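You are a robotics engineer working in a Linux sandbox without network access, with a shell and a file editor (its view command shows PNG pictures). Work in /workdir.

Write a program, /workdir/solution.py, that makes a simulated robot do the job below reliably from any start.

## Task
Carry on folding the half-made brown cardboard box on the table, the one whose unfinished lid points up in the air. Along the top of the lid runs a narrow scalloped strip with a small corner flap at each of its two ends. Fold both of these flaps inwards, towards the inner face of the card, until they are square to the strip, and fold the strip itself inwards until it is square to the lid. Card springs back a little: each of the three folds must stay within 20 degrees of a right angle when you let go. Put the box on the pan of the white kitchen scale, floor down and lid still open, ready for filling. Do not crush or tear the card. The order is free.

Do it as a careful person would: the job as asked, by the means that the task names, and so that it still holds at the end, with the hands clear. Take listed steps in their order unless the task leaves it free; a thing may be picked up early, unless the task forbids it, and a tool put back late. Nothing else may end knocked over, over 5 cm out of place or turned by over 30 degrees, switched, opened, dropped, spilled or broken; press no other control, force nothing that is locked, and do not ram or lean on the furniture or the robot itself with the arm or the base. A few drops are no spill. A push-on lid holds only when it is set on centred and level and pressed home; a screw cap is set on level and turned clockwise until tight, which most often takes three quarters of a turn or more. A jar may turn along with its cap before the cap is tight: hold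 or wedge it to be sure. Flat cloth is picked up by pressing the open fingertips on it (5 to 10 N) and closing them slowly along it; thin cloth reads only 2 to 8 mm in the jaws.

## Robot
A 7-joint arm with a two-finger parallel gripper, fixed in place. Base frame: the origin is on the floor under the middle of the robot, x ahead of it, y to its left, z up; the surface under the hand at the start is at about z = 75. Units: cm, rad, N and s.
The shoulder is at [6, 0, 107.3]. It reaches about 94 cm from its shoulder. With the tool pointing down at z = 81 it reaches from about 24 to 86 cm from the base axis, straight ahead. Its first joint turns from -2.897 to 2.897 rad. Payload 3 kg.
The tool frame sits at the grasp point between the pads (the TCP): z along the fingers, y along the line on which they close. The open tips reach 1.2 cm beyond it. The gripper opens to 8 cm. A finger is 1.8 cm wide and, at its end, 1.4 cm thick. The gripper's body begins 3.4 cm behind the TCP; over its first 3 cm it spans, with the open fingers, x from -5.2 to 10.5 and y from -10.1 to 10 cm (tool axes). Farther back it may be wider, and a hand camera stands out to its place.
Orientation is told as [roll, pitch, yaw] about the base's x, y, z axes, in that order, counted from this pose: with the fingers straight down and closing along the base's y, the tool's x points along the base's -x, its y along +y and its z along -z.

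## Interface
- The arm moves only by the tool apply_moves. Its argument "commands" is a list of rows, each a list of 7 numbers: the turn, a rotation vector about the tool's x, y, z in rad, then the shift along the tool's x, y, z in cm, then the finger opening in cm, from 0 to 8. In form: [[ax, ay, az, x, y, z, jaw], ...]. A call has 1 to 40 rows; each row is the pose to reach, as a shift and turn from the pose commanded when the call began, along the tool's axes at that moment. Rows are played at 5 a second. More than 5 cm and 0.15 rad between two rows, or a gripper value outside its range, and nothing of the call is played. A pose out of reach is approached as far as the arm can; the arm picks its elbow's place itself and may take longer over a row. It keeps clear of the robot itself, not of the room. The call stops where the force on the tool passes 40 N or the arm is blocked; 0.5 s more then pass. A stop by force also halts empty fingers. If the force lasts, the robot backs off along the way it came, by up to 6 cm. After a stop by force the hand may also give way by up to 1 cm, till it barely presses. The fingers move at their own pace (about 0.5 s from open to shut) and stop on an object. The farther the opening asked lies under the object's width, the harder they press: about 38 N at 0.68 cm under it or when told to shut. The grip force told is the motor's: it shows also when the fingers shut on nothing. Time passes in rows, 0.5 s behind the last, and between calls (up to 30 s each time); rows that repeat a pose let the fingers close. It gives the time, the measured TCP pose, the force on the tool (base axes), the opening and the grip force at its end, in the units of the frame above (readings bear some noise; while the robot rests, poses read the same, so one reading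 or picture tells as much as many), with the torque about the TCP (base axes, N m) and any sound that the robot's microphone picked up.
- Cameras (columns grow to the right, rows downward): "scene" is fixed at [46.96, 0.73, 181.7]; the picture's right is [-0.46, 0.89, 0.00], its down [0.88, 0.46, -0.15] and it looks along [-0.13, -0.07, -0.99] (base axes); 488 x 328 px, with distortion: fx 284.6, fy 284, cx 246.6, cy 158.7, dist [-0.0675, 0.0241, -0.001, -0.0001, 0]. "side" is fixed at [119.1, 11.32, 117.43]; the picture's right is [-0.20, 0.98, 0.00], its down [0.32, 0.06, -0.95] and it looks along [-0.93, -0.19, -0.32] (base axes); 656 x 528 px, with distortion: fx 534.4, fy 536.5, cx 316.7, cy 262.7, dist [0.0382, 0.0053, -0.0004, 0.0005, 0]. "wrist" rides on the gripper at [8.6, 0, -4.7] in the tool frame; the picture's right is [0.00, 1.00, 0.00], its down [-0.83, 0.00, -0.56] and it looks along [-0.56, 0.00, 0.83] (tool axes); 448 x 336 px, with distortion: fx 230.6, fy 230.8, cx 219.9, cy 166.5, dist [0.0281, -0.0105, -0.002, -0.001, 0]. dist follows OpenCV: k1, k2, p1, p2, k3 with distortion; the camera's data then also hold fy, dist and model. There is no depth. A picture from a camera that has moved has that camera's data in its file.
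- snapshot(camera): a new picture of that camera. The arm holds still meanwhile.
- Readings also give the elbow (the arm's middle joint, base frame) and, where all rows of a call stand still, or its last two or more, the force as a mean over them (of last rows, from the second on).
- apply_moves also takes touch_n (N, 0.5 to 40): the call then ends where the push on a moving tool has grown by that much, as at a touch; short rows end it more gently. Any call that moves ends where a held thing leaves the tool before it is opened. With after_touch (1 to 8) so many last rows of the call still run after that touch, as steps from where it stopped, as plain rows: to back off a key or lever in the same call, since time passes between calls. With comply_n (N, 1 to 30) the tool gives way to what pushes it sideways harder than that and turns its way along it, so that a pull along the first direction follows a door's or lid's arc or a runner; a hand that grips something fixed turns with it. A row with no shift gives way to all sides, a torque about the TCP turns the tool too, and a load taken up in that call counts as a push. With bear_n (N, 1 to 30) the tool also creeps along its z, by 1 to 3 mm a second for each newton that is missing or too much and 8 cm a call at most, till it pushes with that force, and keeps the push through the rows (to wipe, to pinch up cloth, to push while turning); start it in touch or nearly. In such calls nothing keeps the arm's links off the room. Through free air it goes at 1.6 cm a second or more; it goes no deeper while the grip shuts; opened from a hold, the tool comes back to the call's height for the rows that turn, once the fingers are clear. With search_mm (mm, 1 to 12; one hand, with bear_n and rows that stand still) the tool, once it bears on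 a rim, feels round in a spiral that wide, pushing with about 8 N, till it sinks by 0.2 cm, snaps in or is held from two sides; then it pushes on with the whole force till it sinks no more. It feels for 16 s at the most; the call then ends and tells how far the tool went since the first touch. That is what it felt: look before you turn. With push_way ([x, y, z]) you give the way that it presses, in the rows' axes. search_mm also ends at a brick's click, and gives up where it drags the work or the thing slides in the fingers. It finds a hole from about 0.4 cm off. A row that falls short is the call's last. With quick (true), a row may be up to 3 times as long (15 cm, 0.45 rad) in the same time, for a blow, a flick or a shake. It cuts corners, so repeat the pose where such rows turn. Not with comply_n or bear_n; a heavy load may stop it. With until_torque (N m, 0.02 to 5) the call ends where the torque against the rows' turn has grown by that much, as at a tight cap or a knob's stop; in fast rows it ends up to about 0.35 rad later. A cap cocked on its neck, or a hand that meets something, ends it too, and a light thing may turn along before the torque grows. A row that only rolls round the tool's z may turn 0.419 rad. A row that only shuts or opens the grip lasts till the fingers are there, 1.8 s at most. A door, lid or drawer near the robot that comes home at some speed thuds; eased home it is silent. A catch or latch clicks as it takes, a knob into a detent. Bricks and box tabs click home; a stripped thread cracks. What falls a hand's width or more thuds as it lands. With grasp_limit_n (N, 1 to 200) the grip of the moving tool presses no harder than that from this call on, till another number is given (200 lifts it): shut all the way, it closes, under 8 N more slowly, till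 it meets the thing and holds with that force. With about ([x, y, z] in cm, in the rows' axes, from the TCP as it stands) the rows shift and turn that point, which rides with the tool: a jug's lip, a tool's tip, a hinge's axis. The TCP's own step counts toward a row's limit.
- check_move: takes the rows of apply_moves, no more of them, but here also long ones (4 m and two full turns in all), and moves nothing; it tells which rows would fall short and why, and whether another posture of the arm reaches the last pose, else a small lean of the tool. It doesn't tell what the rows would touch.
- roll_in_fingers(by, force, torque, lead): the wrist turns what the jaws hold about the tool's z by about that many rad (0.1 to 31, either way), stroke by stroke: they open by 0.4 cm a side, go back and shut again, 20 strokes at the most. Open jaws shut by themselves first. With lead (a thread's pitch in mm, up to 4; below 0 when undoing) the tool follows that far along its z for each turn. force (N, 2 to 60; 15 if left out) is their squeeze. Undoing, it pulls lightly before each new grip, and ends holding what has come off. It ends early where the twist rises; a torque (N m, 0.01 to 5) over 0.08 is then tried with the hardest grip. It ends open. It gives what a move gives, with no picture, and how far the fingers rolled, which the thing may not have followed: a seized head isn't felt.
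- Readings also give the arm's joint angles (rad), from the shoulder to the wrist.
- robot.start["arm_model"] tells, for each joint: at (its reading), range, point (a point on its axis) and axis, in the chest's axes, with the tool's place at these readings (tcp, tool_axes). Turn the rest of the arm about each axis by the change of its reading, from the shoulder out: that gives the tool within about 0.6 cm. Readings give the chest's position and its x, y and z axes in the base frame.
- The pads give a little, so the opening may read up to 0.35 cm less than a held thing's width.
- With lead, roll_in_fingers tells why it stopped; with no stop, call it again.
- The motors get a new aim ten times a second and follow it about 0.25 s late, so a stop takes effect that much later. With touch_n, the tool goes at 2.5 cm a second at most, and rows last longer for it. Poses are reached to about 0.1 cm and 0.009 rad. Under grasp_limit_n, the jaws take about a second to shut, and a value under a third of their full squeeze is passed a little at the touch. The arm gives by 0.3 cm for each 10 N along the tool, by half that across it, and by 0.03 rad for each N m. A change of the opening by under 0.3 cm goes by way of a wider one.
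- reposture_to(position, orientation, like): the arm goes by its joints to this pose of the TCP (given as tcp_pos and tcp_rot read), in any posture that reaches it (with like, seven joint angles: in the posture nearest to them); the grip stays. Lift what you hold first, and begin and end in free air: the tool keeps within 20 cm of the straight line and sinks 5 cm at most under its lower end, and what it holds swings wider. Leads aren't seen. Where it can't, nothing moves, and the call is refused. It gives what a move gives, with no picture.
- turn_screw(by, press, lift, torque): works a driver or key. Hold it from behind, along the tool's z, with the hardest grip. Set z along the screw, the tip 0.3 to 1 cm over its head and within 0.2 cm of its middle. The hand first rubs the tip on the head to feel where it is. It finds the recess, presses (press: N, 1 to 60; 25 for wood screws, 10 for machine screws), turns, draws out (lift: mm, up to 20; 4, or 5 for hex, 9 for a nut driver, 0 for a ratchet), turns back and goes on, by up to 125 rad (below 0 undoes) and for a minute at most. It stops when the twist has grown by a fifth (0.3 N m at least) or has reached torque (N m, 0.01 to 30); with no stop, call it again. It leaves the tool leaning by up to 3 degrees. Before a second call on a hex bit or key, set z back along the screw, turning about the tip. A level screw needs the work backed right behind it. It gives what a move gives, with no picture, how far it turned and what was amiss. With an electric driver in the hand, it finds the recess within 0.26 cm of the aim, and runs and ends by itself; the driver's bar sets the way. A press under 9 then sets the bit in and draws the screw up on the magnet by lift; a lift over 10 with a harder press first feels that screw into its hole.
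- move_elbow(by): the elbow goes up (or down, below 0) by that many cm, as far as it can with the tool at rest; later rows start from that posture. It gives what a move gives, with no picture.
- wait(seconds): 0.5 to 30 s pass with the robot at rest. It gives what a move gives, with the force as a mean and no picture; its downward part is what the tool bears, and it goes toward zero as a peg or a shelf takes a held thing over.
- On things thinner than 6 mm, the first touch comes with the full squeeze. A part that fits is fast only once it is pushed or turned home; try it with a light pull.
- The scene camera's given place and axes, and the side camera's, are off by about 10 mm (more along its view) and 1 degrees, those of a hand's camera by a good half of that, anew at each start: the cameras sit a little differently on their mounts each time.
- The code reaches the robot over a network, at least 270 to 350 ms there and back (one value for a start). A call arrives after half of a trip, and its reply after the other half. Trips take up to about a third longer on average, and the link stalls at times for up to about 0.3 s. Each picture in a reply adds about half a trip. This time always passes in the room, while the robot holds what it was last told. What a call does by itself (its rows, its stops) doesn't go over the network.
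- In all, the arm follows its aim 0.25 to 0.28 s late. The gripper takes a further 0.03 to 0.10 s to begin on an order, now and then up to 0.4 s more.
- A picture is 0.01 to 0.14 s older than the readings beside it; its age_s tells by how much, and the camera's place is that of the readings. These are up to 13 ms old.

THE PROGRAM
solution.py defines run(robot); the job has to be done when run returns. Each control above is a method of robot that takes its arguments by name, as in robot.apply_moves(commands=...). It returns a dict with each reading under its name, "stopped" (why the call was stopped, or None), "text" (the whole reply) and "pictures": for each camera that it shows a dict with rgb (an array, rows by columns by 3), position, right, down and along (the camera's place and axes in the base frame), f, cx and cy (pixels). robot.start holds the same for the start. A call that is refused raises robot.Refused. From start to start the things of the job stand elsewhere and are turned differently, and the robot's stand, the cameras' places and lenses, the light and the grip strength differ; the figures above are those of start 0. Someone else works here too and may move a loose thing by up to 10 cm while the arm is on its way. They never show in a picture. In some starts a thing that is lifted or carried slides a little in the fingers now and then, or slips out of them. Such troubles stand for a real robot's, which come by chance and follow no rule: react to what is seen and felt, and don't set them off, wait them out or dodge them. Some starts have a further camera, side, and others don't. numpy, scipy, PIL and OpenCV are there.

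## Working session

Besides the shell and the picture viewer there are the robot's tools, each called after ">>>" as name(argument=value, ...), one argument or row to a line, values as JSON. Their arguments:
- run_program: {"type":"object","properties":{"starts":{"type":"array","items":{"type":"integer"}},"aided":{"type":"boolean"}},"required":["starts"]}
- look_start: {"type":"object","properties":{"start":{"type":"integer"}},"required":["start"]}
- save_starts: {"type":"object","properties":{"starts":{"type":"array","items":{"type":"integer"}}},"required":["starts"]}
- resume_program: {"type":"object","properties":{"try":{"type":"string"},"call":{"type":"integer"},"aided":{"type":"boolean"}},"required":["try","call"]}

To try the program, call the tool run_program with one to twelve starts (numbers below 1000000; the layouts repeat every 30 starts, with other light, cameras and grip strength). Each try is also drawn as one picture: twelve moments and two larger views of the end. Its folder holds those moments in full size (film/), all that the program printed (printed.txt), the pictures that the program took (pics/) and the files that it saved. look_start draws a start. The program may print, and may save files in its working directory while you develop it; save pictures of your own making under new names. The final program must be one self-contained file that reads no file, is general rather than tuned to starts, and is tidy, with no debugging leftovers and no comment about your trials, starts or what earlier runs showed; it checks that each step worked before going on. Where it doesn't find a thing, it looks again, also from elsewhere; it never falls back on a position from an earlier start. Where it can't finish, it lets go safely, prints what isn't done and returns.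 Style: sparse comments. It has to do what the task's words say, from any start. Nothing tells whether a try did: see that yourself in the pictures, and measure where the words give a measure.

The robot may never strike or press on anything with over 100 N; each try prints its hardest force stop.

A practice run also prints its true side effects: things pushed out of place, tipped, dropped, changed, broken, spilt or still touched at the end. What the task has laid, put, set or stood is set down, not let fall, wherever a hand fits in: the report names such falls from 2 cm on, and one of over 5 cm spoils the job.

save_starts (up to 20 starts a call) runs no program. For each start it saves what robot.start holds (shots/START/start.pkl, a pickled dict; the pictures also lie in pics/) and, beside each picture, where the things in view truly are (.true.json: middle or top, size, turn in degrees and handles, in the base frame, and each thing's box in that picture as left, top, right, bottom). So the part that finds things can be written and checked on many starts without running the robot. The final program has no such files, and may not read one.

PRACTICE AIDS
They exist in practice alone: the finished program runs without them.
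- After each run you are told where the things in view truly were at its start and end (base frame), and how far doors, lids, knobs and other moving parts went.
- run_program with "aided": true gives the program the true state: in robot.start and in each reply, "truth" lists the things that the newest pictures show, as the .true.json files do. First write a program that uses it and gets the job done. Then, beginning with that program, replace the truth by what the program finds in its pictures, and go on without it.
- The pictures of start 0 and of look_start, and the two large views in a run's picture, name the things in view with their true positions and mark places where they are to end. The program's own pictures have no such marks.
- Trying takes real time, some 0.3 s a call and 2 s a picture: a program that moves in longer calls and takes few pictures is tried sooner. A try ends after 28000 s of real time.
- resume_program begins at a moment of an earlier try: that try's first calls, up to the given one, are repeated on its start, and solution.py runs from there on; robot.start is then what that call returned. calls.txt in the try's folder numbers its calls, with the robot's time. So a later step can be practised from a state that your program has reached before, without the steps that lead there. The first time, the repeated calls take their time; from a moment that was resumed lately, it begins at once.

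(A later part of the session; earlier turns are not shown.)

```bash
cd /workdir; cat dev/25_view.py dev/30_box.py dev/35_fit.py
```

```text
# ---------------------------------------------------------------- pictures

class View:
    """A picture with its camera. A mount error is a shift and a turn in the camera's own axes."""

    def __init__(self, picture, jaw=None):
        self.origin = np.array(picture["position"], float)
        self.axes = np.column_stack([picture["right"], picture["down"], picture["along"]])
        self.focal = np.array([picture["f"], picture.get("fy", picture["f"])])
        self.centre = np.array([picture["cx"], picture["cy"]])
        self.dist = picture.get("dist", np.zeros(5))
        self.rgb = np.asarray(picture["rgb"], np.float32)
        self.free = np.ones(self.rgb.shape[:2], np.float32)
        if jaw is not None:
            rows, columns = np.indices(self.free.shape)
            x, y = (columns - self.centre[0]) / self.focal[0], (rows - self.centre[1]) / self.focal[1]
            self.free[(y > 0.24) & (np.abs(x) > 0.05 * jaw - 0.08)] = 0
        self.free[:2] = self.free[-2:] = self.free[:, :2] = self.free[:, -2:] = 0

        # Redness tells card from table and scale in light and shade alike.
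        soft = cv2.GaussianBlur(self.rgb, (0, 0), 0.8) + 6
        self.red, yellow = np.log(soft[..., 0] / soft[..., 1]), np.log(soft[..., 1] / soft[..., 2])
        self.light = cv2.GaussianBlur(self.rgb.mean(2), (0, 0), 0.5)
        self.glare = np.clip((soft[..., 0] - 250) / 8, 0, 1)
        plain = (self.red > -0.05) & (self.red < 0.24) & (self.light > 40) & (self.glare == 0)
        self.table_red = np.percentile(self.red[plain], 65) if plain.sum() > 500 else 0.12
        self.card = (np.clip((self.red - self.table_red - 0.05) / 0.08, 0, 1)
                     * np.clip((0.35 - self.red + yellow) / 0.15, 0, 1)).astype(np.float32)
        self.features = np.dstack([self.light / 60, np.minimum(self.red, 0.55) / 0.15]).astype(np.float32)
        self.tones = np.dstack([(2 * self.red + yellow) / 0.13, self.red / 0.08,
                                np.log(soft.mean(2)) / 0.35]).astype(np.float32)

    def eye(self, mount):
        return self.origin + self.axes @ mount[:3]

    def project(self, points, mount):
        q = (points - self.eye(mount)) @ (self.axes @ turn(mount[3:]))
        depth = np.maximum(q[..., 2], 0.5)
        x, y = np.clip(q[..., 0] / depth, -1.6, 1.6), np.clip(q[..., 1] / depth, -1.6, 1.6)
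        k1, k2, p1, p2, k3 = self.dist
        r2 = x * x + y * y
        gain = 1 + r2 * (k1 + r2 * (k2 + r2 * k3))
        return self.centre + self.focal * np.stack([x * gain + 2 * p1 * x * y + p2 * (r2 + 2 * x * x),
                                                    y * gain + 2 * p2 * x * y + p1 * (r2 + 2 * y * y)], -1)


def sample(image, pixels):
    """Interpolated values at an array of pixels with two leading axes; 0 outside the picture."""
    return cv2.remap(image, pixels.astype(np.float32), None, cv2.INTER_LINEAR)


# ---------------------------------------------------------------- the box

X, Y, Z, YAW, ROLL, PITCH, WALL, LID, STRIP, FLAP_L, FLAP_R, SKIRT_L, SKIRT_R = range(13)
FLAP = {-1: FLAP_L, 1: FLAP_R}
SKIRT = {-1: SKIRT_L, 1: SKIRT_R}
HALF_DEPTH, HALF_WIDTH, HEIGHT = 6.0, 8.0, 7.0
BACK_HALF, LID_HALF, STRIP_HALF = 7.85, 8.35, 8.2
LID_LENGTH, STRIP_WIDTH = 12.3, 4.2


def half_made(x, y, yaw):
    return np.array([x, y, TABLE, yaw, 0, 0, *deg([-10.5, 0, 30, 10, 10, 0, 0])])


def box_axes(box):
    return turn([box[ROLL], box[PITCH], 0]) @ turn(box[YAW] * UP)


def panel_frames(box):
    """For each panel an origin on its crease, the way across the crease and the way along it."""
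    ex, ey, ez = box_axes(box).T
    frames = {"floor": (box[:3], ex, ey),
              "front": (box[:3] + HALF_DEPTH * ex, ez, ey)}
    origin, lean = box[:3] - HALF_DEPTH * ex, 0.0
    for name, joint, length in (("back", WALL, HEIGHT), ("lid", LID, LID_LENGTH), ("strip", STRIP, 0)):
        lean += box[joint]
        across = np.sin(lean) * ex + np.cos(lean) * ez
        frames[name] = origin, across, ey
        origin = origin + length * across
    for side in (-1, 1):
        frames["side", side] = box[:3] + side * HALF_WIDTH * ey, ez, ex
        for name, parent, half, angle in (("tab", "back", BACK_HALF, deg(93)),
                                          ("skirt", "lid", LID_HALF, box[SKIRT[side]]),
                                          ("flap", "strip", STRIP_HALF, box[FLAP[side]])):
            origin, along, _ = frames[parent]
            across = np.cos(angle) * side * ey + np.sin(angle) * np.cross(ey, along)
            frames[name, side] = origin + side * half * ey, across, along
    return frames


def changed(box, joint, angle):
    box = box.copy()
    box[joint] = angle
    return box


def scallops(start, end, count):
    return [(4.0 + 0.45 * (1 - (2 * (t % 1) - 1) ** 2), start + (end - start) * t / count)
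            for t in np.linspace(0, count, 6 * count + 1)]


def oblong(start, end, half):
    return [(start, -half), (end, -half), (end, half), (start, half)]


class Panel:
    """A flat piece of card with points along its outline; `plain` sides are no visible edges."""

    def __init__(self, name, outline, spacing, plain=(), weight=1.0):
        self.name, self.outline, self.weight = name, np.array(outline, float), weight
        points, ways = [], []
        for i, (a, b) in enumerate(zip(self.outline, np.roll(self.outline, -1, 0))):
            n = max(1, round(np.linalg.norm(b - a) / spacing))
            if i not in [k % len(outline) for k in plain]:
                points += [a + (b - a) * (k + 0.5) / n for k in range(n)]
                ways += [unit(b - a)] * n
        self.points, self.ways = np.reshape(points, (-1, 2)), np.reshape(ways, (-1, 2))
        self.raster = np.zeros((300, 300), np.uint8)
        cv2.fillPoly(self.raster, [np.int32(np.round(self.outline * 10 + 150))], 1)


FLAP_OUTLINE = [(0, 0.1), (3.9, 0.15), (4.3, 0.7), (4.48, 1.6), (4.35, 2.6), (3.95, 3.5), (3.0, 4.05),
                (1.5, 4.25), (0, 4.0)]
PANELS = [Panel("floor", oblong(-HALF_DEPTH, HALF_DEPTH, HALF_WIDTH), 0.8, weight=0.6),
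          Panel("front", oblong(0, HEIGHT, HALF_WIDTH), 0.7, plain=[3]),
          Panel("back", oblong(0, HEIGHT, BACK_HALF), 0.7, plain=[1, 3], weight=0.6),
          Panel("lid", oblong(0, LID_LENGTH, LID_HALF), 0.6, plain=[0, 2, 3]),
          Panel("strip", [(0, -STRIP_HALF), *scallops(-STRIP_HALF, STRIP_HALF, 5), (0, STRIP_HALF)], 0.5, plain=[-1])]
for _side in (-1, 1):
    PANELS += [Panel(("side", _side), oblong(0, HEIGHT, HALF_DEPTH), 0.7, plain=[2, 3]),
               Panel(("tab", _side), [(0, 0.2), (5.6, 0.2), (5.6, 3.8), (4.3, 3.8), (4.3, 6.9), (0, 6.9)], 0.7,
                     plain=[0, 1, 2, 3, 5], weight=0.5),
               Panel(("skirt", _side), [(0, 0.1), *scallops(0.15, 12.15, 4), (0, 12.2)], 0.5, plain=[-1]),
               Panel(("flap", _side), FLAP_OUTLINE, 0.4, plain=[-1])]
OWNER = np.concatenate([[i] * len(panel.points) for i, panel in enumerate(PANELS)]).astype(int)
EDGE_POINTS = np.vstack([panel.points for panel in PANELS])
EDGE_WAYS = np.vstack([panel.ways for panel in PANELS])
EDGE_WEIGHT = np.array([panel.weight for panel in PANELS])[OWNER]


def placed(box):
    """Origin and the two axes of every panel, as one array."""
    frames = panel_frames(box)
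    return np.array([frames[panel.name] for panel in PANELS])


def edge_points(frames, local=EDGE_POINTS):
    return frames[OWNER, 0] + np.einsum("ni,nij->nj", local, frames[OWNER, 1:])


def hidden(points, frames, eye):
    """Which points lie behind card as seen from the eye."""
    rays, behind = points - eye, np.zeros(len(points), bool)
    for panel, (origin, u, v) in zip(PANELS, frames):
        normal = np.cross(u, v)
        slope = rays @ normal
        t = ((origin - eye) @ normal) / np.where(np.abs(slope) < 1e-9, 1e-9, slope)
        cell = np.clip((eye - origin + t[:, None] * rays) @ np.array([u, v]).T * 10 + 150.5, 0, 299).astype(int)
        behind |= (t > 0) & (t < 0.985) & (panel.raster[cell[:, 1], cell[:, 0]] > 0)
    return behind


def silhouette(view, frames, mount):
    mask = np.zeros(view.rgb.shape[:2], np.uint8)
    corners = [frame[0] + panel.outline @ frame[1:] for panel, frame in zip(PANELS, frames)]
    pixels = np.int32(view.project(np.vstack(corners), mount) * 16)
    for polygon in np.split(pixels, np.cumsum([len(c) for c in corners])[:-1]):
        cv2.fillPoly(mask, [polygon], 1, shift=4)
    return mask


# ---------------------------------------------------------------- finding the box

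MOUNT_SPREAD = np.array([0.5, 0.5, 0.5, 0.009, 0.009, 0.009])
NO_ERROR = np.zeros(6)
FLAT_SPREAD = np.array([5, 5, 0.02, 0.5, 0.002, 0.002, *deg([6, 4, 10, 10, 10, 2, 2])])
LOOSE_SPREAD = np.array([5, 5, 1.0, 0.5, 0.1, 0.1, *FLAT_SPREAD[WALL:]])
AT_REST = [ROLL, PITCH, LID, SKIRT_L, SKIRT_R]
TOP = np.array([panel.name == "strip" or panel.name[0] == "flap" for panel in PANELS])[OWNER]


def inner_points(box):
    """Points spread over the walls and the lid."""
    points = []
    for panel, frame in zip(PANELS, placed(box)):
        if panel.name in ("front", "back", "lid", "strip") or panel.name[0] in ("side", "skirt"):
            low, high = panel.outline.min(0) + 0.8, panel.outline.max(0) - 0.8
            axes = [np.linspace(a, b, max(2, round((b - a) / 2.5) + 1)) for a, b in zip(low, high)]
            points.append(frame[0] + np.stack(np.meshgrid(*axes), -1).reshape(-1, 2) @ frame[1:])
    return np.vstack(points)


def overlap(views, box, mount):
    """Agreement of the box's silhouettes with the card in the pictures; 1 is all card."""
    frames, gain = placed(box), 0.0
    for view in views:
        inside = silhouette(view, frames, mount) > 0
        weight = 23.0 * (view.focal[0] / np.linalg.norm(frames[2, 0] + 8 * UP - view.origin)) ** 2 * 12
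        gain += ((2 * view.card[inside] - 1 + view.glare[inside]).clip(max=1) @ view.free[inside]) / weight
    return gain / len(views)


def climb(score, start, steps, rounds=3):
    """Pattern search along the given steps, halving them each round."""
    best, top = start, score(start)
    for scale in 0.5 ** np.arange(rounds):
        for _ in range(8):
            before = top
            for step in steps:
                for trial in (best + scale * step, best - scale * step):
                    value = score(trial)
                    if value > top:
                        best, top = trial, value
                        break
            if top == before:
                break
    return best, top


def rough_boxes(views, mount, shape, centre, radius, count):
    """Places, best first, where a box with the folds of `shape` fills the card seen in the views."""
    cell, margin = 1.25, 14
    reach = int(radius / cell) + margin
    ticks = cell * np.arange(-reach, reach + 1)
    ground = np.stack([*np.meshgrid(centre[0] + ticks, centre[1] + ticks), np.zeros((len(ticks),) * 2)], -1)
    shape = np.array([0, 0, shape[Z], 0, 0, 0, *shape[WALL:]])
    points = inner_points(shape)
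    storey = np.round(points[:, 2] / cell).astype(int)
    volume = {}
    for k in set(storey):
        pixels = [view.project(ground + k * cell * UP, mount) for view in views]
        volume[k] = sum(sample((view.card - 0.35) * view.free, p) for view, p in zip(views, pixels))
    size = len(ticks) - 2 * margin
    yaws = deg(np.arange(0, 360, 10))
    scores = np.zeros((len(yaws), size, size), np.float32)
    for layer, yaw in zip(scores, yaws):
        cells = np.clip(np.round(points @ turn(yaw * UP).T / cell).astype(int) + margin, 0, 2 * margin)
        for (i, j, _), k in zip(cells, storey):
            layer += volume[k][j:j + size, i:i + size]
    places = ground[margin:-margin, margin:-margin]
    distance = np.hypot(places[..., 0], places[..., 1])
    scores[:, (distance < 22) | (distance > 95)] = -np.inf
    peaks = np.argwhere((scores == ndimage.maximum_filter(scores, (7, 5, 5), mode=("wrap", "nearest", "nearest"))) & (scores > 0))
    peaks = peaks[np.argsort(-scores[tuple(peaks.T)])[:count]]
    steps = np.eye(13)[[X, Y, YAW]] * [[1.0], [1.0], [0.1]]
    found = [climb(lambda b: overlap(views, b, mount), np.array([*places[j, i, :2], shape[Z], yaws[k], *shape[ROLL:]]),
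                   steps, 2) for k, j, i in peaks]
    return sorted(found, key=lambda pair: -pair[1])


class Edges:
    """The box's visible edge points in one view, each with the nearest good edge in the picture."""

    def __init__(self, view, box, mount, reach, wanted=None):
        frames = placed(box)
        points = edge_points(frames)
        pixels = view.project(points, mount)
        tangent = view.project(edge_points(frames, EDGE_POINTS + 0.1 * EDGE_WAYS), mount) - pixels
        tangent /= np.linalg.norm(tangent, axis=1, keepdims=True) + 1e-9
        normal = tangent[:, ::-1] * [1, -1]
        mask = silhouette(view, frames, mount).astype(np.float32)
        ahead, behind = sample(mask, np.stack([pixels + 2.2 * normal, pixels - 2.2 * normal])) > 0.5
        normal[ahead & ~behind] *= -1
        keep = (ahead | behind) & (sample(view.free, pixels[None])[0] > 0.99)
        keep &= ~hidden(points, frames, view.eye(mount)) & (True if wanted is None else wanted)
        self.view, self.index, self.reach = view, np.flatnonzero(keep), reach
        self.normal, self.outer = normal[keep], (ahead != behind)[keep]
        self.weight = EDGE_WEIGHT[keep] * np.where(self.outer, 1.0, 0.4)
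        self.target, self.strength = pixels[keep], np.zeros(keep.sum())
        if not keep.any():
            return

        offsets = np.arange(-reach - 4, reach + 5.0)
        line = pixels[keep, None] + offsets[:, None] * self.normal[:, None]
        profile = sum(sample(view.features, line + k * tangent[keep, None]) for k in (-1, 0, 1)) / 3
        slope = np.linalg.norm(profile[:, 4:-2] - profile[:, 2:-4], axis=2)
        left, middle, right = slope[:, :-2], slope[:, 1:-1], slope[:, 2:]
        red = profile[:, 1:, 1] + profile[:, :-1, 1]
        drop = (red[:, 1:-6] - red[:, 6:-1]) / 2
        inside = sample(view.card, line)[:, 2:-6]
        gate = np.where(self.outer[:, None], np.clip(np.abs(drop) / 0.6, 0, 1) * (0.2 + 0.8 * inside), 1)
        good = gate * middle / (middle + 0.4) * (middle >= left) * (middle >= right)
        good *= sample(view.free, line)[:, 4:-4]
        where = offsets[4:-4] + 0.5 * (left - right) / np.minimum(left - 2 * middle + right, -1e-6)
        near = good * np.exp(-0.5 * (offsets[4:-4] / (0.6 * reach)) ** 2)
        pick = np.arange(len(line)), near.argmax(1)
        self.strength = good[pick]
        self.offset = np.where(self.strength > 0, where[pick], 0)
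        self.target = pixels[keep] + self.offset[:, None] * self.normal

    def residuals(self, points, mount):
        return np.sum((self.view.project(points[self.index], mount) - self.target) * self.normal, 1)

    def support(self):
        """From 0 to 1 for each point: how well an edge in the picture bears it out."""
        if not len(self.index):
            return self.strength
        return np.clip(self.strength / 0.5, 0, 1) * np.exp(-2 * (self.offset / self.reach) ** 2)


def refine(views, box, spread, mount, mount_information, reaches, at_rest=AT_REST):
    """Fit the box and the camera's mount to the edges. Returns both, and their information matrix."""
    state = np.concatenate([box, mount])
    mean = changed(state, at_rest, 0)
    prior = np.zeros((19, 19))
    prior[:13, :13], prior[13:, 13:] = np.diag(spread ** -2.0), mount_information
    for reach in reaches:
        edges = [Edges(view, state[:13], state[13:], reach) for view in views]
        weight = np.concatenate([e.weight * e.strength for e in edges]) * 0.25

        def residuals(s):
            points = edge_points(placed(s[:13]))
            return np.concatenate([e.residuals(points, s[13:]) for e in edges])

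        r = residuals(state)
        jacobian = np.column_stack([(residuals(state + d) - r) / 1e-4 for d in 1e-4 * np.eye(19)])
        step = np.zeros(19)
        for _ in range(5):
            w = weight / (1 + ((r + jacobian @ step) / max(0.7, 0.25 * reach)) ** 2)
            information = prior + jacobian.T @ (w[:, None] * jacobian)
            step = np.linalg.solve(information, prior @ (mean - state) - jacobian.T @ (w * r))
        state = state + step
    return state[:13], state[13:], information


def outline_match(view, box, mount, reach=3):
    """Share of the box's silhouette that the picture bears out."""
    edges = Edges(view, box, mount, reach)
    return edges.support()[edges.outer].sum() / max(edges.outer.sum(), 25)


def evidence(views, box, mount, wanted=None):
    edges = [Edges(view, box, mount, 3, wanted) for view in views]
    return sum(e.weight @ (e.support() - 0.3) for e in edges) / len(views) + 250 * overlap(views, box, mount)


def leaned(box, angle):
    """The box with its back wall at this angle, moved so that the top of its lid stays in place."""
    trial = changed(box, [ROLL, PITCH, WALL, LID, STRIP], [0, 0, angle, 0, box[WALL:FLAP_L].sum() - angle])
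    trial[:2] += (panel_frames(box)["strip"][0] - panel_frames(trial)["strip"][0])[:2]
    return trial


def scan_folds(views, box, mount):
    """Try the whole range of the back wall and of each of the three folds."""
    def best(trials, wanted=None):
        return max([box] + trials, key=lambda trial: evidence(views, trial, mount, wanted))

    box = best([leaned(box, angle) for angle in deg(np.arange(-32, 5, 3))])
    box = best([changed(box, [STRIP, FLAP_L, FLAP_R], [angle, flaps, flaps])
                for angle in deg(np.arange(0, 100, 6)) for flaps in deg([10, 90])], TOP)
    for joint, limit in ((FLAP_L, 130), (FLAP_R, 130), (STRIP, 100)):
        box = best([changed(box, joint, angle) for angle in deg(np.arange(-10, limit, 7))], TOP)
    return box


def fit_box(views, guess, spread, mount, mount_information):
    """The best fit of the box near the guess, whatever its folds and however it is turned."""
    fits = []
    for box in [guess] + [box for box, _ in rough_boxes(views, mount, guess, guess, 20, 3)]:
        box, error, information = refine(views, box, spread, mount, mount_information, [14, 10, 7, 5])
        for _ in range(3):
            before, box = box, scan_folds(views, box, error)
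            settled = np.abs(box - before)[WALL:].max() < deg(8)
            box, error, information = refine(views, box, spread, error, mount_information, [5, 3, 3, 3])
            if settled:
                break
        fits.append((box, error, information))
        if min(outline_match(view, box, error) for view in views) > 0.78:
            break
    return max(fits, key=lambda fit: evidence(views, *fit[:2]))
```

```bash
cd /workdir; cat dev/40_scale.py dev/45_plan.py
```

```text
# ---------------------------------------------------------------- finding the scale

# A scale is [x, y, yaw]: the middle of its pan and the way from there to its display.
PAN = TABLE + 1.8
WARMTH, REDNESS, BRIGHTNESS = range(3)


def scale_probes():
    """Pairs of points on and beside the scale; the second shows more of the tone than the first."""
    probes = []
    for x in np.linspace(-7.0, 10.6, 12):
        probes += [((x, 7.8 * s), (x, 9.2 * s), WARMTH, 1.0) for s in (-1, 1)]
    for y in np.linspace(-6.3, 6.3, 9):
        probes += [((12.1, y), (13.5, y), WARMTH, 1.0), ((-8.4, y), (-9.8, y), WARMTH, 1.0)]
    for y in (-2.3, -0.8, 0.8, 2.3):
        probes += [((10.0, y), (8.3, y), REDNESS, 1.0), ((10.6, y), (12.1, y), REDNESS, 1.0)]
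    probes += [((10.3, 2.4 * s), (10.3, 3.7 * s), REDNESS, 1.0) for s in (-1, 1)]
    for way in ((1, 0), (0, 1), (-1, 0), (0, -1)):
        probes.append(((10.4, 5.5) + 0.45 * np.array(way), (10.4, 5.5) + 1.7 * np.array(way), BRIGHTNESS, 2.0))
    first, second, tone, weight = zip(*probes)
    return np.pad(np.array([first, second]), ((0, 0), (0, 0), (0, 1))), np.array(tone), np.array(weight)


PROBES, PROBE_TONE, PROBE_WEIGHT = scale_probes()


def pan_centre(scale):
    return np.array([scale[0], scale[1], PAN])


def scale_mask(view, mount, box):
    """The pixels that can show the scale or the table round it."""
    usable = view.free * (view.light > 25) * (np.abs(view.red - view.table_red) < 0.3)
    if box is not None:
        usable *= 1 - cv2.dilate(silhouette(view, placed(box), mount), np.ones((5, 5), np.uint8))
    return usable.astype(np.float32)


def scale_match(views, masks, scale, mount):
    """The weight of the probes that bear the scale out, and of all those in sight, per view."""
    points = pan_centre(scale) + PROBES @ turn(scale[2] * UP).T
    agreed = seen = 0.0
    for view, mask in zip(views, masks):
        pixels = view.project(points, mount)
        first, second = sample(view.tones, pixels)[:, np.arange(len(PROBE_TONE)), PROBE_TONE]
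        weight = PROBE_WEIGHT * sample(mask, pixels).min(0)
        agreed, seen = agreed + weight @ np.tanh(second - first), seen + weight.sum()
    return agreed / len(views), seen / len(views)


def settle_scale(views, masks, scale, mount):
    return climb(lambda s: scale_match(views, masks, s, mount)[0], scale, np.diag([0.6, 0.6, 0.04]))


def find_scales(views, mount, box, centre, radius, count):
    """Places for the scale, best first, each with the weight of the probes that bear it out."""
    masks = [scale_mask(view, mount, box) for view in views]
    cell, margin = 0.4, 42
    size = 2 * int(radius / cell / 2) + 1
    ticks = cell * (np.arange(2 * (size + margin) - 1) - size - margin + 1)
    ground = np.stack([*np.meshgrid(centre[0] + ticks, centre[1] + ticks), np.full((len(ticks),) * 2, PAN)], -1)
    yaws = deg(np.arange(0, 360, 6))
    scores = np.zeros((len(yaws), size, size), np.float32)
    for view, mask in zip(views, masks):
        pixels = view.project(ground, mount)
        tones = np.where(sample(mask, pixels) > 0.9, sample(view.tones, pixels).transpose(2, 0, 1), np.nan)
        for layer, yaw in zip(scores, yaws):
            cells = np.round(PROBES @ turn(yaw * UP).T / cell).astype(int) + margin
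            for pair, tone, weight in zip(cells.transpose(1, 0, 2), PROBE_TONE, PROBE_WEIGHT):
                first, second = (tones[tone, j:j + 2 * size:2, i:i + 2 * size:2] for i, j, _ in pair)
                rise = second - first
                layer += np.where(rise == rise, weight * rise.clip(-1, 1), 0)
    peaks = np.argwhere(scores == ndimage.maximum_filter(scores, (7, 7, 7), mode=("wrap", "nearest", "nearest")))
    peaks = peaks[np.argsort(-scores[tuple(peaks.T)])[:count]]
    found = [settle_scale(views, masks, np.array([*ground[margin + 2 * j, margin + 2 * i, :2], yaws[k]]), mount)
             for k, j, i in peaks]
    return sorted(found, key=lambda pair: -pair[1])


# ---------------------------------------------------------------- paths of the hand

SQUARE = deg(90)
SPRING_BACK = deg(13)
CARRY_HEIGHT = TABLE + 3.8


def view_pose(centre, heading, out):
    """The wrist camera 40 cm above the centre and `out` cm aside; far away, the tool leans outwards."""
    way = centre - SHOULDER
    R = turn((bearing(way) + heading) * UP) @ TOOL_DOWN
    p = centre + (out - 8.6) * R[:, 0] + 35.3 * UP
    lean = turn(np.cross(level(bearing(way)), UP) * np.clip((np.hypot(*way[:2]) - 55) / 55, 0, 0.4))
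    pivot = centre + 15 * UP
    return within_reach((pivot + lean @ (p - pivot), lean @ R))


def flap_paths(box, side, beyond):
    """Come down along the crease, pinch the flap, and swing it past square and back."""
    def pose(angle, flip, slant, height, lift):
        origin, across, along = panel_frames(changed(box, FLAP[side], angle))["flap", side]
        z = np.sin(slant) * across - np.cos(slant) * along
        return origin + height * along + 2.9 * across + lift * UP, tool_axes(z, flip * np.cross(across, along))

    start = box[FLAP[side]]
    angles = [start, *np.linspace(start, SQUARE + beyond, 28), *np.linspace(SQUARE + beyond, SQUARE, 4)]
    # The slight lift keeps the lid taut, so that it does not buckle.
    return [[pose(start, flip, slant, 7.5, 0), pose(start, flip, slant, 3.0, 0)]
            + [pose(angle, flip, slant, 3.0, 0.5) for angle in angles]
            for slant in (0, 0.25, -0.25) for flip in (1, -1)]


def strip_paths(box):
    """Lay the shut fingertips on the strip's free edge and follow its arc down."""
    def pose(angle, flip, lean, lift):
        origin, across, along = panel_frames(changed(box, STRIP, angle))["strip"]
        z = np.sin(lean) * level(bearing(origin - SHOULDER)) - np.cos(lean) * UP
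        return origin + STRIP_WIDTH * across - 1.2 * z + lift * UP, tool_axes(z, flip * along)

    start = box[STRIP]
    return [[pose(start, flip, lean, 5.0), pose(start, flip, lean, 0.7)]
            + [pose(angle, flip, lean, 0) for angle in np.linspace(start, deg(92), 18)]
            for lean in (0, 0.15) for flip in (1, -1)]


def wall_grip(box, flip):
    """The hand's pose on the middle of the front wall."""
    ex, _, ez = box_axes(box).T
    return box[:3] + HALF_DEPTH * ex + (HEIGHT - 1) * ez, tool_axes(-ez, flip * ex)


def way_in(box, flip):
    """Down in front of the wall, clear of the strip's overhang, and then onto the wall."""
    grip, ahead = wall_grip(box, flip), level(box[YAW])
    return [shifted(grip, by) for by in (16.5 * UP + 3 * ahead, 6 * UP + 3 * ahead, 3 * UP, 0)]


def standing(box, place, yaw):
    return changed(box, [X, Y, Z, YAW, ROLL, PITCH], [*place, yaw, 0, 0])


def carry_path(box, place, yaw, flip):
    """Way in (4 poses), lift and carry, the pose of setting down, and the way out (3 poses)."""
    swing = wrap(yaw - box[YAW])
    over = [standing(box, [*(box[:2] + t * (place[:2] - box[:2])), CARRY_HEIGHT], box[YAW] + swing * min(1, t / 0.7))
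            for t in np.linspace(0, 1, 11)]
    return (way_in(box, flip) + [wall_grip(b, flip) for b in over]
            + way_in(standing(box, place, yaw), flip)[::-1])
```

```bash
cd /workdir; cat dev/50_job.py dev/dbg.py dev/exp.py dev/ld.py
```

```text
# ---------------------------------------------------------------- the job

FOLDS = {FLAP_R: "the right corner flap", FLAP_L: "the left corner flap", STRIP: "the strip"}
PLACING = "placing"
NEAR_SPREAD = np.array([2, 2, 0.05, 0.2, 0.005, 0.005, *deg([1, 1, 1.5, 2, 2, 1, 1])])
CARD_READING = 0.033


class NotFound(Exception):
    pass


class Job:
    def __init__(self, robot):
        self.robot, self.arm = robot, Arm(robot)
        self.mount, self.mount_information = NO_ERROR, np.diag(MOUNT_SPREAD ** -2.0)
        self.box = self.scale = None
        self.views = []
        self.spring_back = {FLAP_L: SPRING_BACK, FLAP_R: SPRING_BACK}

    # ---- looking

    def view(self, camera="wrist"):
        picture = self.robot.snapshot(camera=camera)["pictures"][camera]
        return View(picture, self.arm.width if camera == "wrist" else None)

    def overviews(self, with_start):
        """One picture of the table after another, each with its camera's mount error."""
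        if with_start:
            yield View(self.robot.start["pictures"]["scene"]), NO_ERROR
        for camera in ("scene", "side"):
            if camera in self.robot.start["pictures"]:
                yield self.view(camera), NO_ERROR
        for way in (-0.8, 0.0, 0.8):
            self.arm.travel(from_polar([32.0, way, TABLE + 48, 0, 0, 0]), jaw=8)
            yield self.view("scene"), NO_ERROR
            yield self.view(), self.mount

    def look_round(self, centre, out):
        poses = [view_pose(centre, heading, out) for heading in (-1.2, 0.8, 2.8)]
        views = []
        for pose in poses[::-1] if to_polar(self.arm.pose)[3] > HEADING_MID else poses:
            self.arm.travel(pose, jaw=8)
            views.append(self.view())
        return views

    def box_guesses(self):
        known = self.box
        if known is not None:
            yield known
        shape = half_made(0, 0, 0) if known is None else changed(known, Z, TABLE)
        for view, mount in self.overviews(known is None):
            box, score = (rough_boxes([view], mount, shape, np.array([30.0, 0.0]), 90, 8) or [(None, 0)])[0]
            if score > 0.2:
                yield box

    def survey(self):
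        """Measure the box afresh, from three sides. The first time also calibrates the camera."""
        first = self.box is None
        for guess in self.box_guesses():
            for _ in range(3):
                views = self.look_round(guess[:3] - 4 * level(guess[YAW]), 14)
                box, mount, information = fit_box(views, guess, FLAT_SPREAD if first else LOOSE_SPREAD,
                                                  self.mount, self.mount_information)
                matches = [outline_match(view, box, mount) for view in views]
                if min(matches) > 0.55 and np.linalg.norm(box[:2] - guess[:2]) < 6:
                    self.box, self.views = box, views
                    if first:
                        self.mount = mount
                        self.mount_information = np.linalg.inv(2 * np.linalg.inv(information)[13:, 13:])
                    return
                if max(matches) < 0.45:
                    break
                guess = box
        raise NotFound("the box can't be made out")

    def confirm_box(self):
        """Make sure, from where the hand is, that the box still stands as it was measured."""
        view = self.view()
        box, mount, _ = refine([view], self.box, NEAR_SPREAD, self.mount, self.mount_information, [20, 12, 7, 4], [])
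        shift = np.linalg.norm(placed(box)[:, 0] - placed(self.box)[:, 0], axis=1).max()
        if shift > 0.9 or outline_match(view, box, mount, 5) < 0.45:
            raise Setback("the box is not where it was")

    def scale_in(self, views, guess):
        """The scale as the views show it near the guess, or None."""
        scale, agreed = find_scales(views, self.mount, self.box, guess, 14, 5)[0]
        masks = [scale_mask(view, self.mount, self.box) for view in views]
        seen = scale_match(views, masks, scale, self.mount)[1]
        return scale if agreed > max(0.58 * seen, 10) else None

    def scale_guesses(self):
        known, self.scale = self.scale, None
        if known is not None:
            yield known
        for view, mount in self.overviews(known is None):
            scale, agreed = find_scales([view], mount, None, np.array([35.0, 0.0]), 75, 10)[0]
            if agreed > 26:
                yield scale

    def locate_scale(self):
        for guess in self.scale_guesses():
            self.scale = self.scale_in(self.look_round(pan_centre(guess), 20), guess)
            if self.scale is not None:
                return
        raise NotFound("the scale can't be made out")

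    def scale_is_under(self, box):
        """Whether the end of the scale shows beside the held box, where it should."""
        views = [self.view()]
        masks = [scale_mask(views[0], self.mount, box)]
        scale, agreed = settle_scale(views, masks, self.scale, self.mount)
        seen = scale_match(views, masks, scale, self.mount)[1]
        return seen < 6 or (agreed > 0.4 * seen and np.linalg.norm(scale[:2] - self.scale[:2]) < 2)

    # ---- handling

    def approach(self, poses):
        if self.arm.follow(poses, step=1.5, touch=3.0):
            raise Setback("the hand met something on its way in")

    def holding(self):
        """Whether there is card between the shut fingers; it is barely thicker than the reading's noise."""
        readings = [self.arm.width]
        while len(readings) < 5 and abs(np.mean(readings) - CARD_READING) < 0.025:
            self.arm.read(self.robot.wait(seconds=0.5))
            readings.append(self.arm.width)
        return np.mean(readings) > CARD_READING

    def pinch(self):
        self.arm.grip(0)
        if not self.holding():
            raise Setback("the fingers shut on nothing")

    def fold_flap(self, side):
        arm, joint = self.arm, FLAP[side]
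        beyond = self.spring_back[joint] * np.sign(SQUARE - self.box[joint])
        path = arm.choose(flap_paths(self.box, side, beyond))
        if path is None:
            raise Setback(f"{FOLDS[joint]} is out of reach")
        arm.travel(path[0], jaw=5)
        self.confirm_box()
        try:
            self.approach(path[1:2])
            self.confirm_box()
            self.pinch()
            self.box = changed(self.box, joint, SQUARE)
            arm.follow(path[2:])
        finally:
            arm.grip(max(arm.jaw, 3))
            arm.follow([shifted(arm.pose, -5 * arm.pose[1][:, 2])], step=2)

    def fold_strip(self):
        arm = self.arm
        path = arm.choose(strip_paths(self.box))
        if path is None:
            raise Setback("the strip is out of reach")
        arm.travel(path[0], jaw=0)
        arm.grip(0)
        self.confirm_box()
        try:
            self.box = changed(self.box, STRIP, deg(84))
            arm.follow(path[1:], step=1.5)
        finally:
            arm.follow([shifted(arm.pose, 6 * UP)], step=1)

    def set_down(self, height):
        """Lower the held box till it stands; `height` is where its floor is expected to meet something."""
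        arm = self.arm
        floor = arm.pose[0][2] - (HEIGHT - 1)
        if floor > height + 1.0:
            if arm.follow([shifted(arm.pose, (height + 1.0 - floor) * UP)], step=0.4, touch=2.5):
                return
        floor = arm.pose[0][2] - (HEIGHT - 1)
        arm.follow([shifted(arm.pose, (TABLE - 0.4 - floor) * UP)], step=0.12, touch=2.5)

    def place(self):
        arm = self.arm
        self.locate_scale()
        box, pan = self.box, pan_centre(self.scale)
        yaws = sorted(self.scale[2] + SQUARE * np.array([0, 2]), key=lambda yaw: abs(wrap(yaw - box[YAW])))
        yaws += [yaw + SQUARE for yaw in yaws]
        plans = [(carry_path(box, pan, yaw, flip), yaw) for yaw in yaws for flip in (1, -1)]
        path = arm.choose([path for path, _ in plans])
        if path is None:
            raise Setback("the box can't be carried to the scale")
        goal = standing(box, pan, next(yaw for other, yaw in plans if other is path))
        arm.travel(path[0], jaw=5)
        self.confirm_box()
        height = box[Z]
        try:
            arm.follow(path[1:2], step=2.5)
            self.confirm_box()
            self.approach(path[2:4])
            self.pinch()
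            arm.follow(path[4:5], step=0.7)
            arm.follow(path[5:-4], step=2, swing=0.07)
            if not self.scale_is_under(changed(goal, Z, CARRY_HEIGHT)):
                arm.follow(path[4:-5][::-1], step=2, swing=0.07)
                raise Setback("the scale is not where it was")
            height = PAN
        finally:
            if arm.jaw == 0:
                ahead = arm.pose[1][:, 1] * np.sign(path[3][1][:, 1] @ level(box[YAW]))
                self.box = standing(box, [*(arm.pose[0] - HALF_DEPTH * ahead)[:2], height], bearing(ahead))
                if self.holding():
                    self.set_down(height)
                arm.grip(4)
            ahead = level(self.box[YAW])
            arm.follow([shifted(arm.pose, by) for by in (2.5 * UP, 5 * UP + 3 * ahead, 16 * UP + 3 * ahead)], step=2)

    # ---- the order of work

    def on_pan(self):
        box = self.box
        if self.scale is None or abs(box[Z] - PAN) > 0.7 or np.hypot(box[ROLL], box[PITCH]) > deg(4):
            return False
        scale = self.scale_in(self.views, self.scale)
        self.scale = self.scale if scale is None else scale
        return np.linalg.norm(box[:2] - self.scale[:2]) < 2.0

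    def open_steps(self):
        """The steps still to do, in order. Flaps are best put right before the strip comes down."""
        strip_down = self.box[STRIP] > deg(60)
        limits = {joint: deg(16 if strip_down else 9) for joint in FOLDS} | {STRIP: deg(14)}
        steps = [joint for joint in FOLDS if abs(self.box[joint] - SQUARE) > limits[joint]]
        return steps + [PLACING] * (not self.on_pan())

    def work(self):
        """Look, do the next open step, and look again. Returns the steps that are not done."""
        actions = {FLAP_R: lambda: self.fold_flap(1), FLAP_L: lambda: self.fold_flap(-1),
                   STRIP: self.fold_strip, PLACING: self.place}
        tries = dict.fromkeys(actions, 0)
        steps = list(actions)
        for _ in range(24):
            try:
                self.survey()
                steps = self.open_steps()
                step = next((step for step in steps if tries[step] < 5), None)
                if step is None:
                    break
                tries[step] += 1
                actions[step]()
            except Setback as setback:
                print(f"Looking again, as {setback}.")
            except NotFound as trouble:
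                print(f"Stopping, as {trouble}.")
                break
        return steps


def run(robot):
    steps = Job(robot).work()
    for step in steps:
        print("Not done:", f"folding {FOLDS[step]} square." if step in FOLDS else "putting the box on the scale's pan.")
    if not steps:
        print("Done: the three folds are square and the box stands on the scale.")


import pickle, time, sys
np.set_printoptions(precision=2, suppress=True, linewidth=200)
class Rec:
    def __init__(s, robot):
        s.r = robot; s.start = robot.start; s.Refused = robot.Refused; s.T = {}; s.log = []; s.n = 0; s.last = None; s.o = robot.start; s.note(robot.start, 'start'); s.job = None
    def note(s, o, name):
        for t in o.get('truth') or []: s.T[t['name']] = dict(t, n=s.n)
        if 't' in o: s.o = o
        if s.T:
            cur = np.array([*s.T.get('half-folded box', {}).get('centre', [0, 0, 0]), *s.T.get('kitchen scale pan', {}).get('top', [0, 0, 0])])
            if s.last is not None and np.abs(cur - s.last).max() > 1.5 and s.o.get('grip_width', 8) > 1: print('  # moved', s.n, name, 't', s.o.get('t'), s.last, '->', cur, 'tcp', s.o.get('tcp_pos'))
            s.last = cur
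        if o.get('stopped') and 'as much as was asked' not in o['stopped']: print('  # stopped', s.n, 't', o.get('t'), o['stopped'], 'w', o.get('grip_width'))
        return o
    def __getattr__(s, n):
        def call(**k):
            s.n += 1
            o = s.note(getattr(s.r, n)(**k), n)
            if n == 'snapshot':
                j = s.job; fr = sys._getframe(2)
                s.log.append(dict(n=s.n, tag=fr.f_code.co_name + '<' + fr.f_back.f_code.co_name + '<' + fr.f_back.f_back.f_code.co_name, cam=k['camera'], pic=o['pictures'][k['camera']], pose=j.arm.pose, width=j.arm.width,
                                  box=s.box(), scale=s.scale(), est=j.box, est_scale=j.scale, mount=j.mount, MI=j.mount_information))
            if n == 'check_move' and 'fall short' in o['text']: print('  # check', o['text'][:150])
            return o
        return call
    def scale(s):
        p = s.T.get('kitchen scale pan')
        return p and np.array([*p['top'][:2], deg(p['yaw'] - 90)])
    def box(s):
        T = s.T
        if 'half-folded box' not in T: return None
        b = T['half-folded box']; g = lambda n, d: T[n]['now'] if n in T else d
        return np.array([*b['centre'], deg(b['yaw']), 0, 0, *deg([g('back wall', 79.5) - 90, g('lid panel', 0), g('front lid skirt', 30), g('left lid corner flap', 10), g('right lid corner flap', 10), g('left lid skirt', 0), g('right lid skirt', 0)])])
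def _show(b): return '%s yaw %.0f tilt %s ang %s' % (b[:3].round(1), np.degrees(wrap(b[3])), np.degrees(b[4:6]).round(0), np.degrees(b[6:11]).round(0))
def _hook(name, after):
    plain = getattr(Job, name)
    def f(self, *a):
        try: out = plain(self, *a)
        except Exception as e:
            after(self, a, e); raise
        after(self, a, out); return out
    setattr(Job, name, f)
def _survey(j, a, out):
    if isinstance(out, Exception): return
    t = j.robot.box(); e = ''
    if t is not None: d = j.box - t; e = 'err %.1f %.0f' % (np.abs(d[:3]).max(), np.abs(np.degrees(d[8:11])).max())
    print('S', j.robot.n, *np.degrees(j.box[6:11]).round().astype(int), e, 'm %.2f' % min(outline_match(v, j.box, j.mount) for v in j.views))
_hook('survey', _survey)
_hook('pinch', lambda j, a, o: j.arm.width < .05 and print('  pinch', j.robot.n, j.arm.width))
_hook('locate_scale', lambda j, a, o: print('  scale', j.robot.n, None if j.scale is None or j.robot.scale() is None else np.linalg.norm((j.scale - j.robot.scale())[:2]).round(1)))
_hook('set_down', lambda j, a, o: print('  down', j.robot.n, j.arm.pose[0][2].round(2)))
_plain_run = run
def run(robot):
    r = Rec(robot); init = Job.__init__
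    def f(self, robot): init(self, robot); r.job = self
    Job.__init__ = f
    try: _plain_run(r)
    finally:
        Job.__init__ = init
        pickle.dump(dict(start=dict(robot.start), log=r.log), open('rec.pkl', 'wb'))

def run(robot):
    r = Rec(robot); arm = Arm(r); arm.jaw = 0.0
    def show(tag): print(tag, r.box()[:3], np.degrees(r.box()[[3, 6, 7, 8, 9, 10]]).round(1), 'tilt', r.T['half-folded box']['tilt'], r.T['half-folded box']['foot_top_z'], {k[:14]: v['now'] for k, v in r.T.items() if 'back' in k and 'wall' not in k or k in ('left wall', 'right wall')})
    show('after fold')
    for i in range(2): r.wait(seconds=2); show('held')
    arm.follow([shifted(arm.pose, -.5 * UP)], step=.15); show('lowered')
    for i in range(2): r.wait(seconds=2); show('held')
    arm.grip(3); show('open')
    for i in range(3): r.wait(seconds=1); show('free')
import pickle, json, glob, sys, os, numpy as np, cv2
np.set_printoptions(precision=2, suppress=True, linewidth=200)
for f in sorted(glob.glob('/workdir/dev/[1-5][0-9]_*.py')): exec(compile(open(f).read(), f, 'exec'))
def shot(n):
    d = pickle.load(open(f'/workdir/shots/{n}/start.pkl', 'rb')); T = {}
    for f in glob.glob(f'/workdir/shots/{n}/pics/*.true.json'):
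        for t in json.load(open(f))['things']: T[t['name']] = t
    b = T['half-folded box']; v = np.array(T['right lid corner flap']['handles'][0]) - T['left lid corner flap']['handles'][0]
    yaw = deg(b['yaw']); yaw += np.clip(wrap(bearing(v) - np.pi / 2 - yaw), -.008, .008)
    return d, T, half_made(*b['centre'][:2], yaw)
def rec(name): return pickle.load(open(glob.glob(f'/workdir/runs/{name}/rec.pkl')[0], 'rb'))
def save(ims, cols, name='/tmp/a.png'):
    ims = [np.clip(i, 0, 255).astype(np.uint8) for i in ims]; ims = [np.dstack([i] * 3) if i.ndim == 2 else i for i in ims]
    h, w = ims[0].shape[:2]; ims = [cv2.resize(i, (w, h)) for i in ims]
    while len(ims) % cols: ims.append(np.zeros_like(ims[0]))
    cv2.imwrite(name, np.vstack([np.hstack(ims[i:i + cols]) for i in range(0, len(ims), cols)])[..., ::-1])
M0 = np.zeros(6)
```

```bash
cd /workdir; ls runs | tail -30; cat summ.py; cat geo.py | head -30; python3 - <<'E'
import json,glob
for t in json.load(open('shots/7/pics/000_scene.true.json'))['things']: print(t)
E
```

```text
003_start3
004_start3
005_start2
006_start2
007_start2
008_start19
008_start6
008_start9
009_start19
009_start6
009_start9
010_start0
010_start1
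010_start12
010_start6
011_start6
012_start6
013_start0
013_start10
013_start12
013_start3
013_start4
013_start5
013_start7
013_start8
014_start7
015_start3
015_start37
015_start7
016_start7
import json,glob,pickle,numpy as np
for s in range(30):
    d=pickle.load(open(f'shots/{s}/start.pkl','rb'))
    T={}
    for f in glob.glob(f'shots/{s}/pics/*.true.json'):
        for t in json.load(open(f))['things']: T[t['name']]=t
    b=T.get('half-folded box',{});sc=T.get('kitchen scale',{});p=T.get('kitchen scale pan',{})
    g=lambda n:T.get(n,{}).get('now')
    print(s,len(d['pictures']),'tcp',d['tcp_pos'],d['tcp_rot'],'box',b.get('centre'),b.get('size'),b.get('yaw'),'scale',sc.get('centre'),sc.get('size'),sc.get('yaw'),'pan',p.get('top'),p.get('size'),'ang',g('lid panel'),g('front lid skirt'),g('left lid corner flap'),g('right lid corner flap'), d['chest position'], d['arm_model']['point'][0])
names=set()
for f in glob.glob('shots/*/pics/*.true.json'):
    for t in json.load(open(f))['things']: names.add(t['name'])
print(sorted(names))
import json,glob,pickle,numpy as np,collections
A=collections.defaultdict(lambda:collections.defaultdict(list))
for s in range(30):
    T={}
    for f in glob.glob(f'shots/{s}/pics/*.true.json'):
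        for t in json.load(open(f))['things']: T[t['name']]=t
    b=T['half-folded box'];a=np.radians(b['yaw']);c=np.array(b['centre'])
    R=np.array([[np.cos(a),-np.sin(a),0],[np.sin(a),np.cos(a),0],[0,0,1]])
    for n,t in T.items():
        if 'scale' in n or n in('doughnut','half-folded box'):continue
        for k in('centre','pivot'):
            if k in t:A[n][k].append(R.T@(np.array(t[k])-c))
        if 'handles' in t:A[n]['h'].append(R.T@(np.array(t['handles'][0])-c))
        A[n]['axis'].append(R.T@np.array(t['axis']))
        A[n]['now'].append([t['now']]+t['shut_open'])
np.set_printoptions(precision=2,suppress=True)
for n in sorted(A):
    print(n,len(A[n]['now']))
    for k,v in A[n].items(): print('    ',k,np.mean(v,0),'sd',np.std(v,0).max().round(2))
{'name': 'right lid corner flap', 'centre': [28.5, 35.1, 95.9], 'handles': [[28.6, 36.5, 95.8]], 'moves': 'turns', 'axis': [-0.31, -0.03, -0.95], 'pivot': [28.3, 33.0, 96.0], 'now': 10.0, 'shut_open': [90.0, 0.0], 'box': [247, 186, 255, 207]}
{'name': 'left lid corner flap', 'centre': [30.1, 14.5, 95.9], 'handles': [[30.5, 13.2, 95.8]], 'moves': 'turns', 'axis': [0.31, 0.03, 0.95], 'pivot': [29.6, 16.6, 96.0], 'now': 10.0, 'shut_open': [90.0, 0.0], 'box': [253, 112, 259, 131]}
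{'name': 'front lid skirt', 'centre': [28.9, 24.8, 96.0], 'handles': [[29.3, 24.8, 97.3]], 'moves': 'turns', 'axis': [-0.08, 1.0, 0.0], 'pivot': [28.2, 24.7, 93.9], 'now': 30.0, 'shut_open': [90.0, 0.0], 'box': [250, 125, 260, 191]}
{'name': 'half-folded box', 'centre': [38.1, 25.5, 75.0], 'size': [12.0, 16.0, 0.1], 'yaw': 5.0, 'tilt': 0, 'foot_top_z': [75.0, 75.1], 'box': [201, 160, 245, 204]}
{'name': 'kitchen scale pan', 'top': [47.2, 54.3, 76.8], 'size': [14.6, 14.0], 'yaw': -45.0}
{'name': 'lid right locking tongue', 'centre': [27.8, 35.4, 92.1], 'moves': 'turns', 'axis': [-0.2, -0.02, 0.98], 'pivot': [27.7, 36.5, 92.1], 'now': -0.0, 'shut_open': [11.0, 0.0]}
{'name': 'lid left locking tongue', 'centre': [29.5, 14.2, 92.1], 'moves': 'turns', 'axis': [0.2, 0.02, -0.98], 'pivot': [29.6, 13.0, 92.1], 'now': -0.0, 'shut_open': [11.0, 0.0]}
{'name': 'lid panel', 'centre': [29.5, 24.8, 87.9], 'handles': [[28.4, 24.7, 93.1]], 'moves': 'turns', 'axis': [-0.08, 1.0, 0.0], 'pivot': [30.7, 24.9, 81.9], 'now': -0.0, 'shut_open': [90.0, 0.0], 'box': [246, 145, 254, 205]}
{'name': 'right lid skirt', 'centre': [28.7, 35.3, 87.5], 'handles': [[28.5, 36.7, 87.9]], 'moves': 'turns', 'axis': [0.2, 0.02, -0.98], 'pivot': [28.8, 33.2, 87.9], 'now': -0.0, 'shut_open': [90.0, 0.0], 'box': [245, 194, 255, 220]}
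{'name': 'left lid skirt', 'centre': [30.4, 14.3, 87.5], 'handles': [[30.4, 13.0, 87.9]], 'moves': 'turns', 'axis': [-0.2, -0.02, 0.98], 'pivot': [30.2, 16.5, 87.9], 'now': -0.0, 'shut_open': [90.0, 0.0], 'box': [249, 119, 260, 150]}
{'name': 'front right locking tongue', 'centre': [41.0, 33.2, 79.6], 'moves': 'turns', 'axis': [-1.0, -0.08, 0.0], 'pivot': [41.0, 33.8, 80.7], 'now': 25.0, 'shut_open': [25.0, 0.0]}
{'name': 'front left locking tongue', 'centre': [42.2, 18.4, 79.6], 'moves': 'turns', 'axis': [1.0, 0.08, 0.0], 'pivot': [42.2, 17.8, 80.7], 'now': 25.0, 'shut_open': [25.0, 0.0], 'box': [208, 153, 216, 159]}
{'name': 'front wall', 'centre': [44.1, 26.0, 78.5], 'handles': [[44.1, 26.0, 81.1]], 'moves': 'turns', 'axis': [0.08, -1.0, 0.0], 'pivot': [44.1, 26.0, 75.0], 'now': 90.0, 'shut_open': [90.0, 0.0], 'box': [197, 150, 206, 201]}
{'name': 'back right locking tongue', 'centre': [34.0, 33.2, 79.4], 'moves': 'turns', 'axis': [-1.0, -0.08, 0.0], 'pivot': [34.0, 33.2, 80.7], 'now': -0.0, 'shut_open': [25.0, 0.0]}
{'name': 'front right corner flap', 'centre': [40.5, 33.6, 78.5], 'handles': [[38.4, 33.4, 78.5]], 'moves': 'turns', 'axis': [0.0, 0.0, 1.0], 'pivot': [43.5, 33.8, 78.5], 'now': 90.0, 'shut_open': [90.0, 0.0], 'box': [199, 201, 218, 207]}
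{'name': 'front left corner flap', 'centre': [41.8, 18.0, 78.5], 'handles': [[39.7, 17.8, 78.5]], 'moves': 'turns', 'axis': [0.0, 0.0, -1.0], 'pivot': [44.7, 18.2, 78.6], 'now': 90.0, 'shut_open': [90.0, 0.0], 'box': [204, 150, 225, 160]}
```

>>> look_start(
  start=7,
)

```text
t: 0.0
tcp_pos: [41.03, 25.9, 120.69]
tcp_rot: [0.0, 0.0, 0.0]
wrist_force: [-0.3, 0.5, 0.2]
wrist_torque: [0.02, -0.05, -0.02]
grip_width: 8.0
finger_force: 0.0
joint angles: [0.614, -0.393, 0.019, 2.131, 0.007, 1.403, 0.63]
elbow: [2.15, -2.69, 139.7]
chest position: [-0.0, 0.0, 107.29]
chest axes: [[1.0, 0.0, 0.0], [0.0, 1.0, 0.0], [0.0, 0.0, 1.0]]
pictures: runs/017_start7/pics/000_scene.png, runs/017_start7/pics/000_wrist.png, runs/017_start7/pics/000_side.png
```

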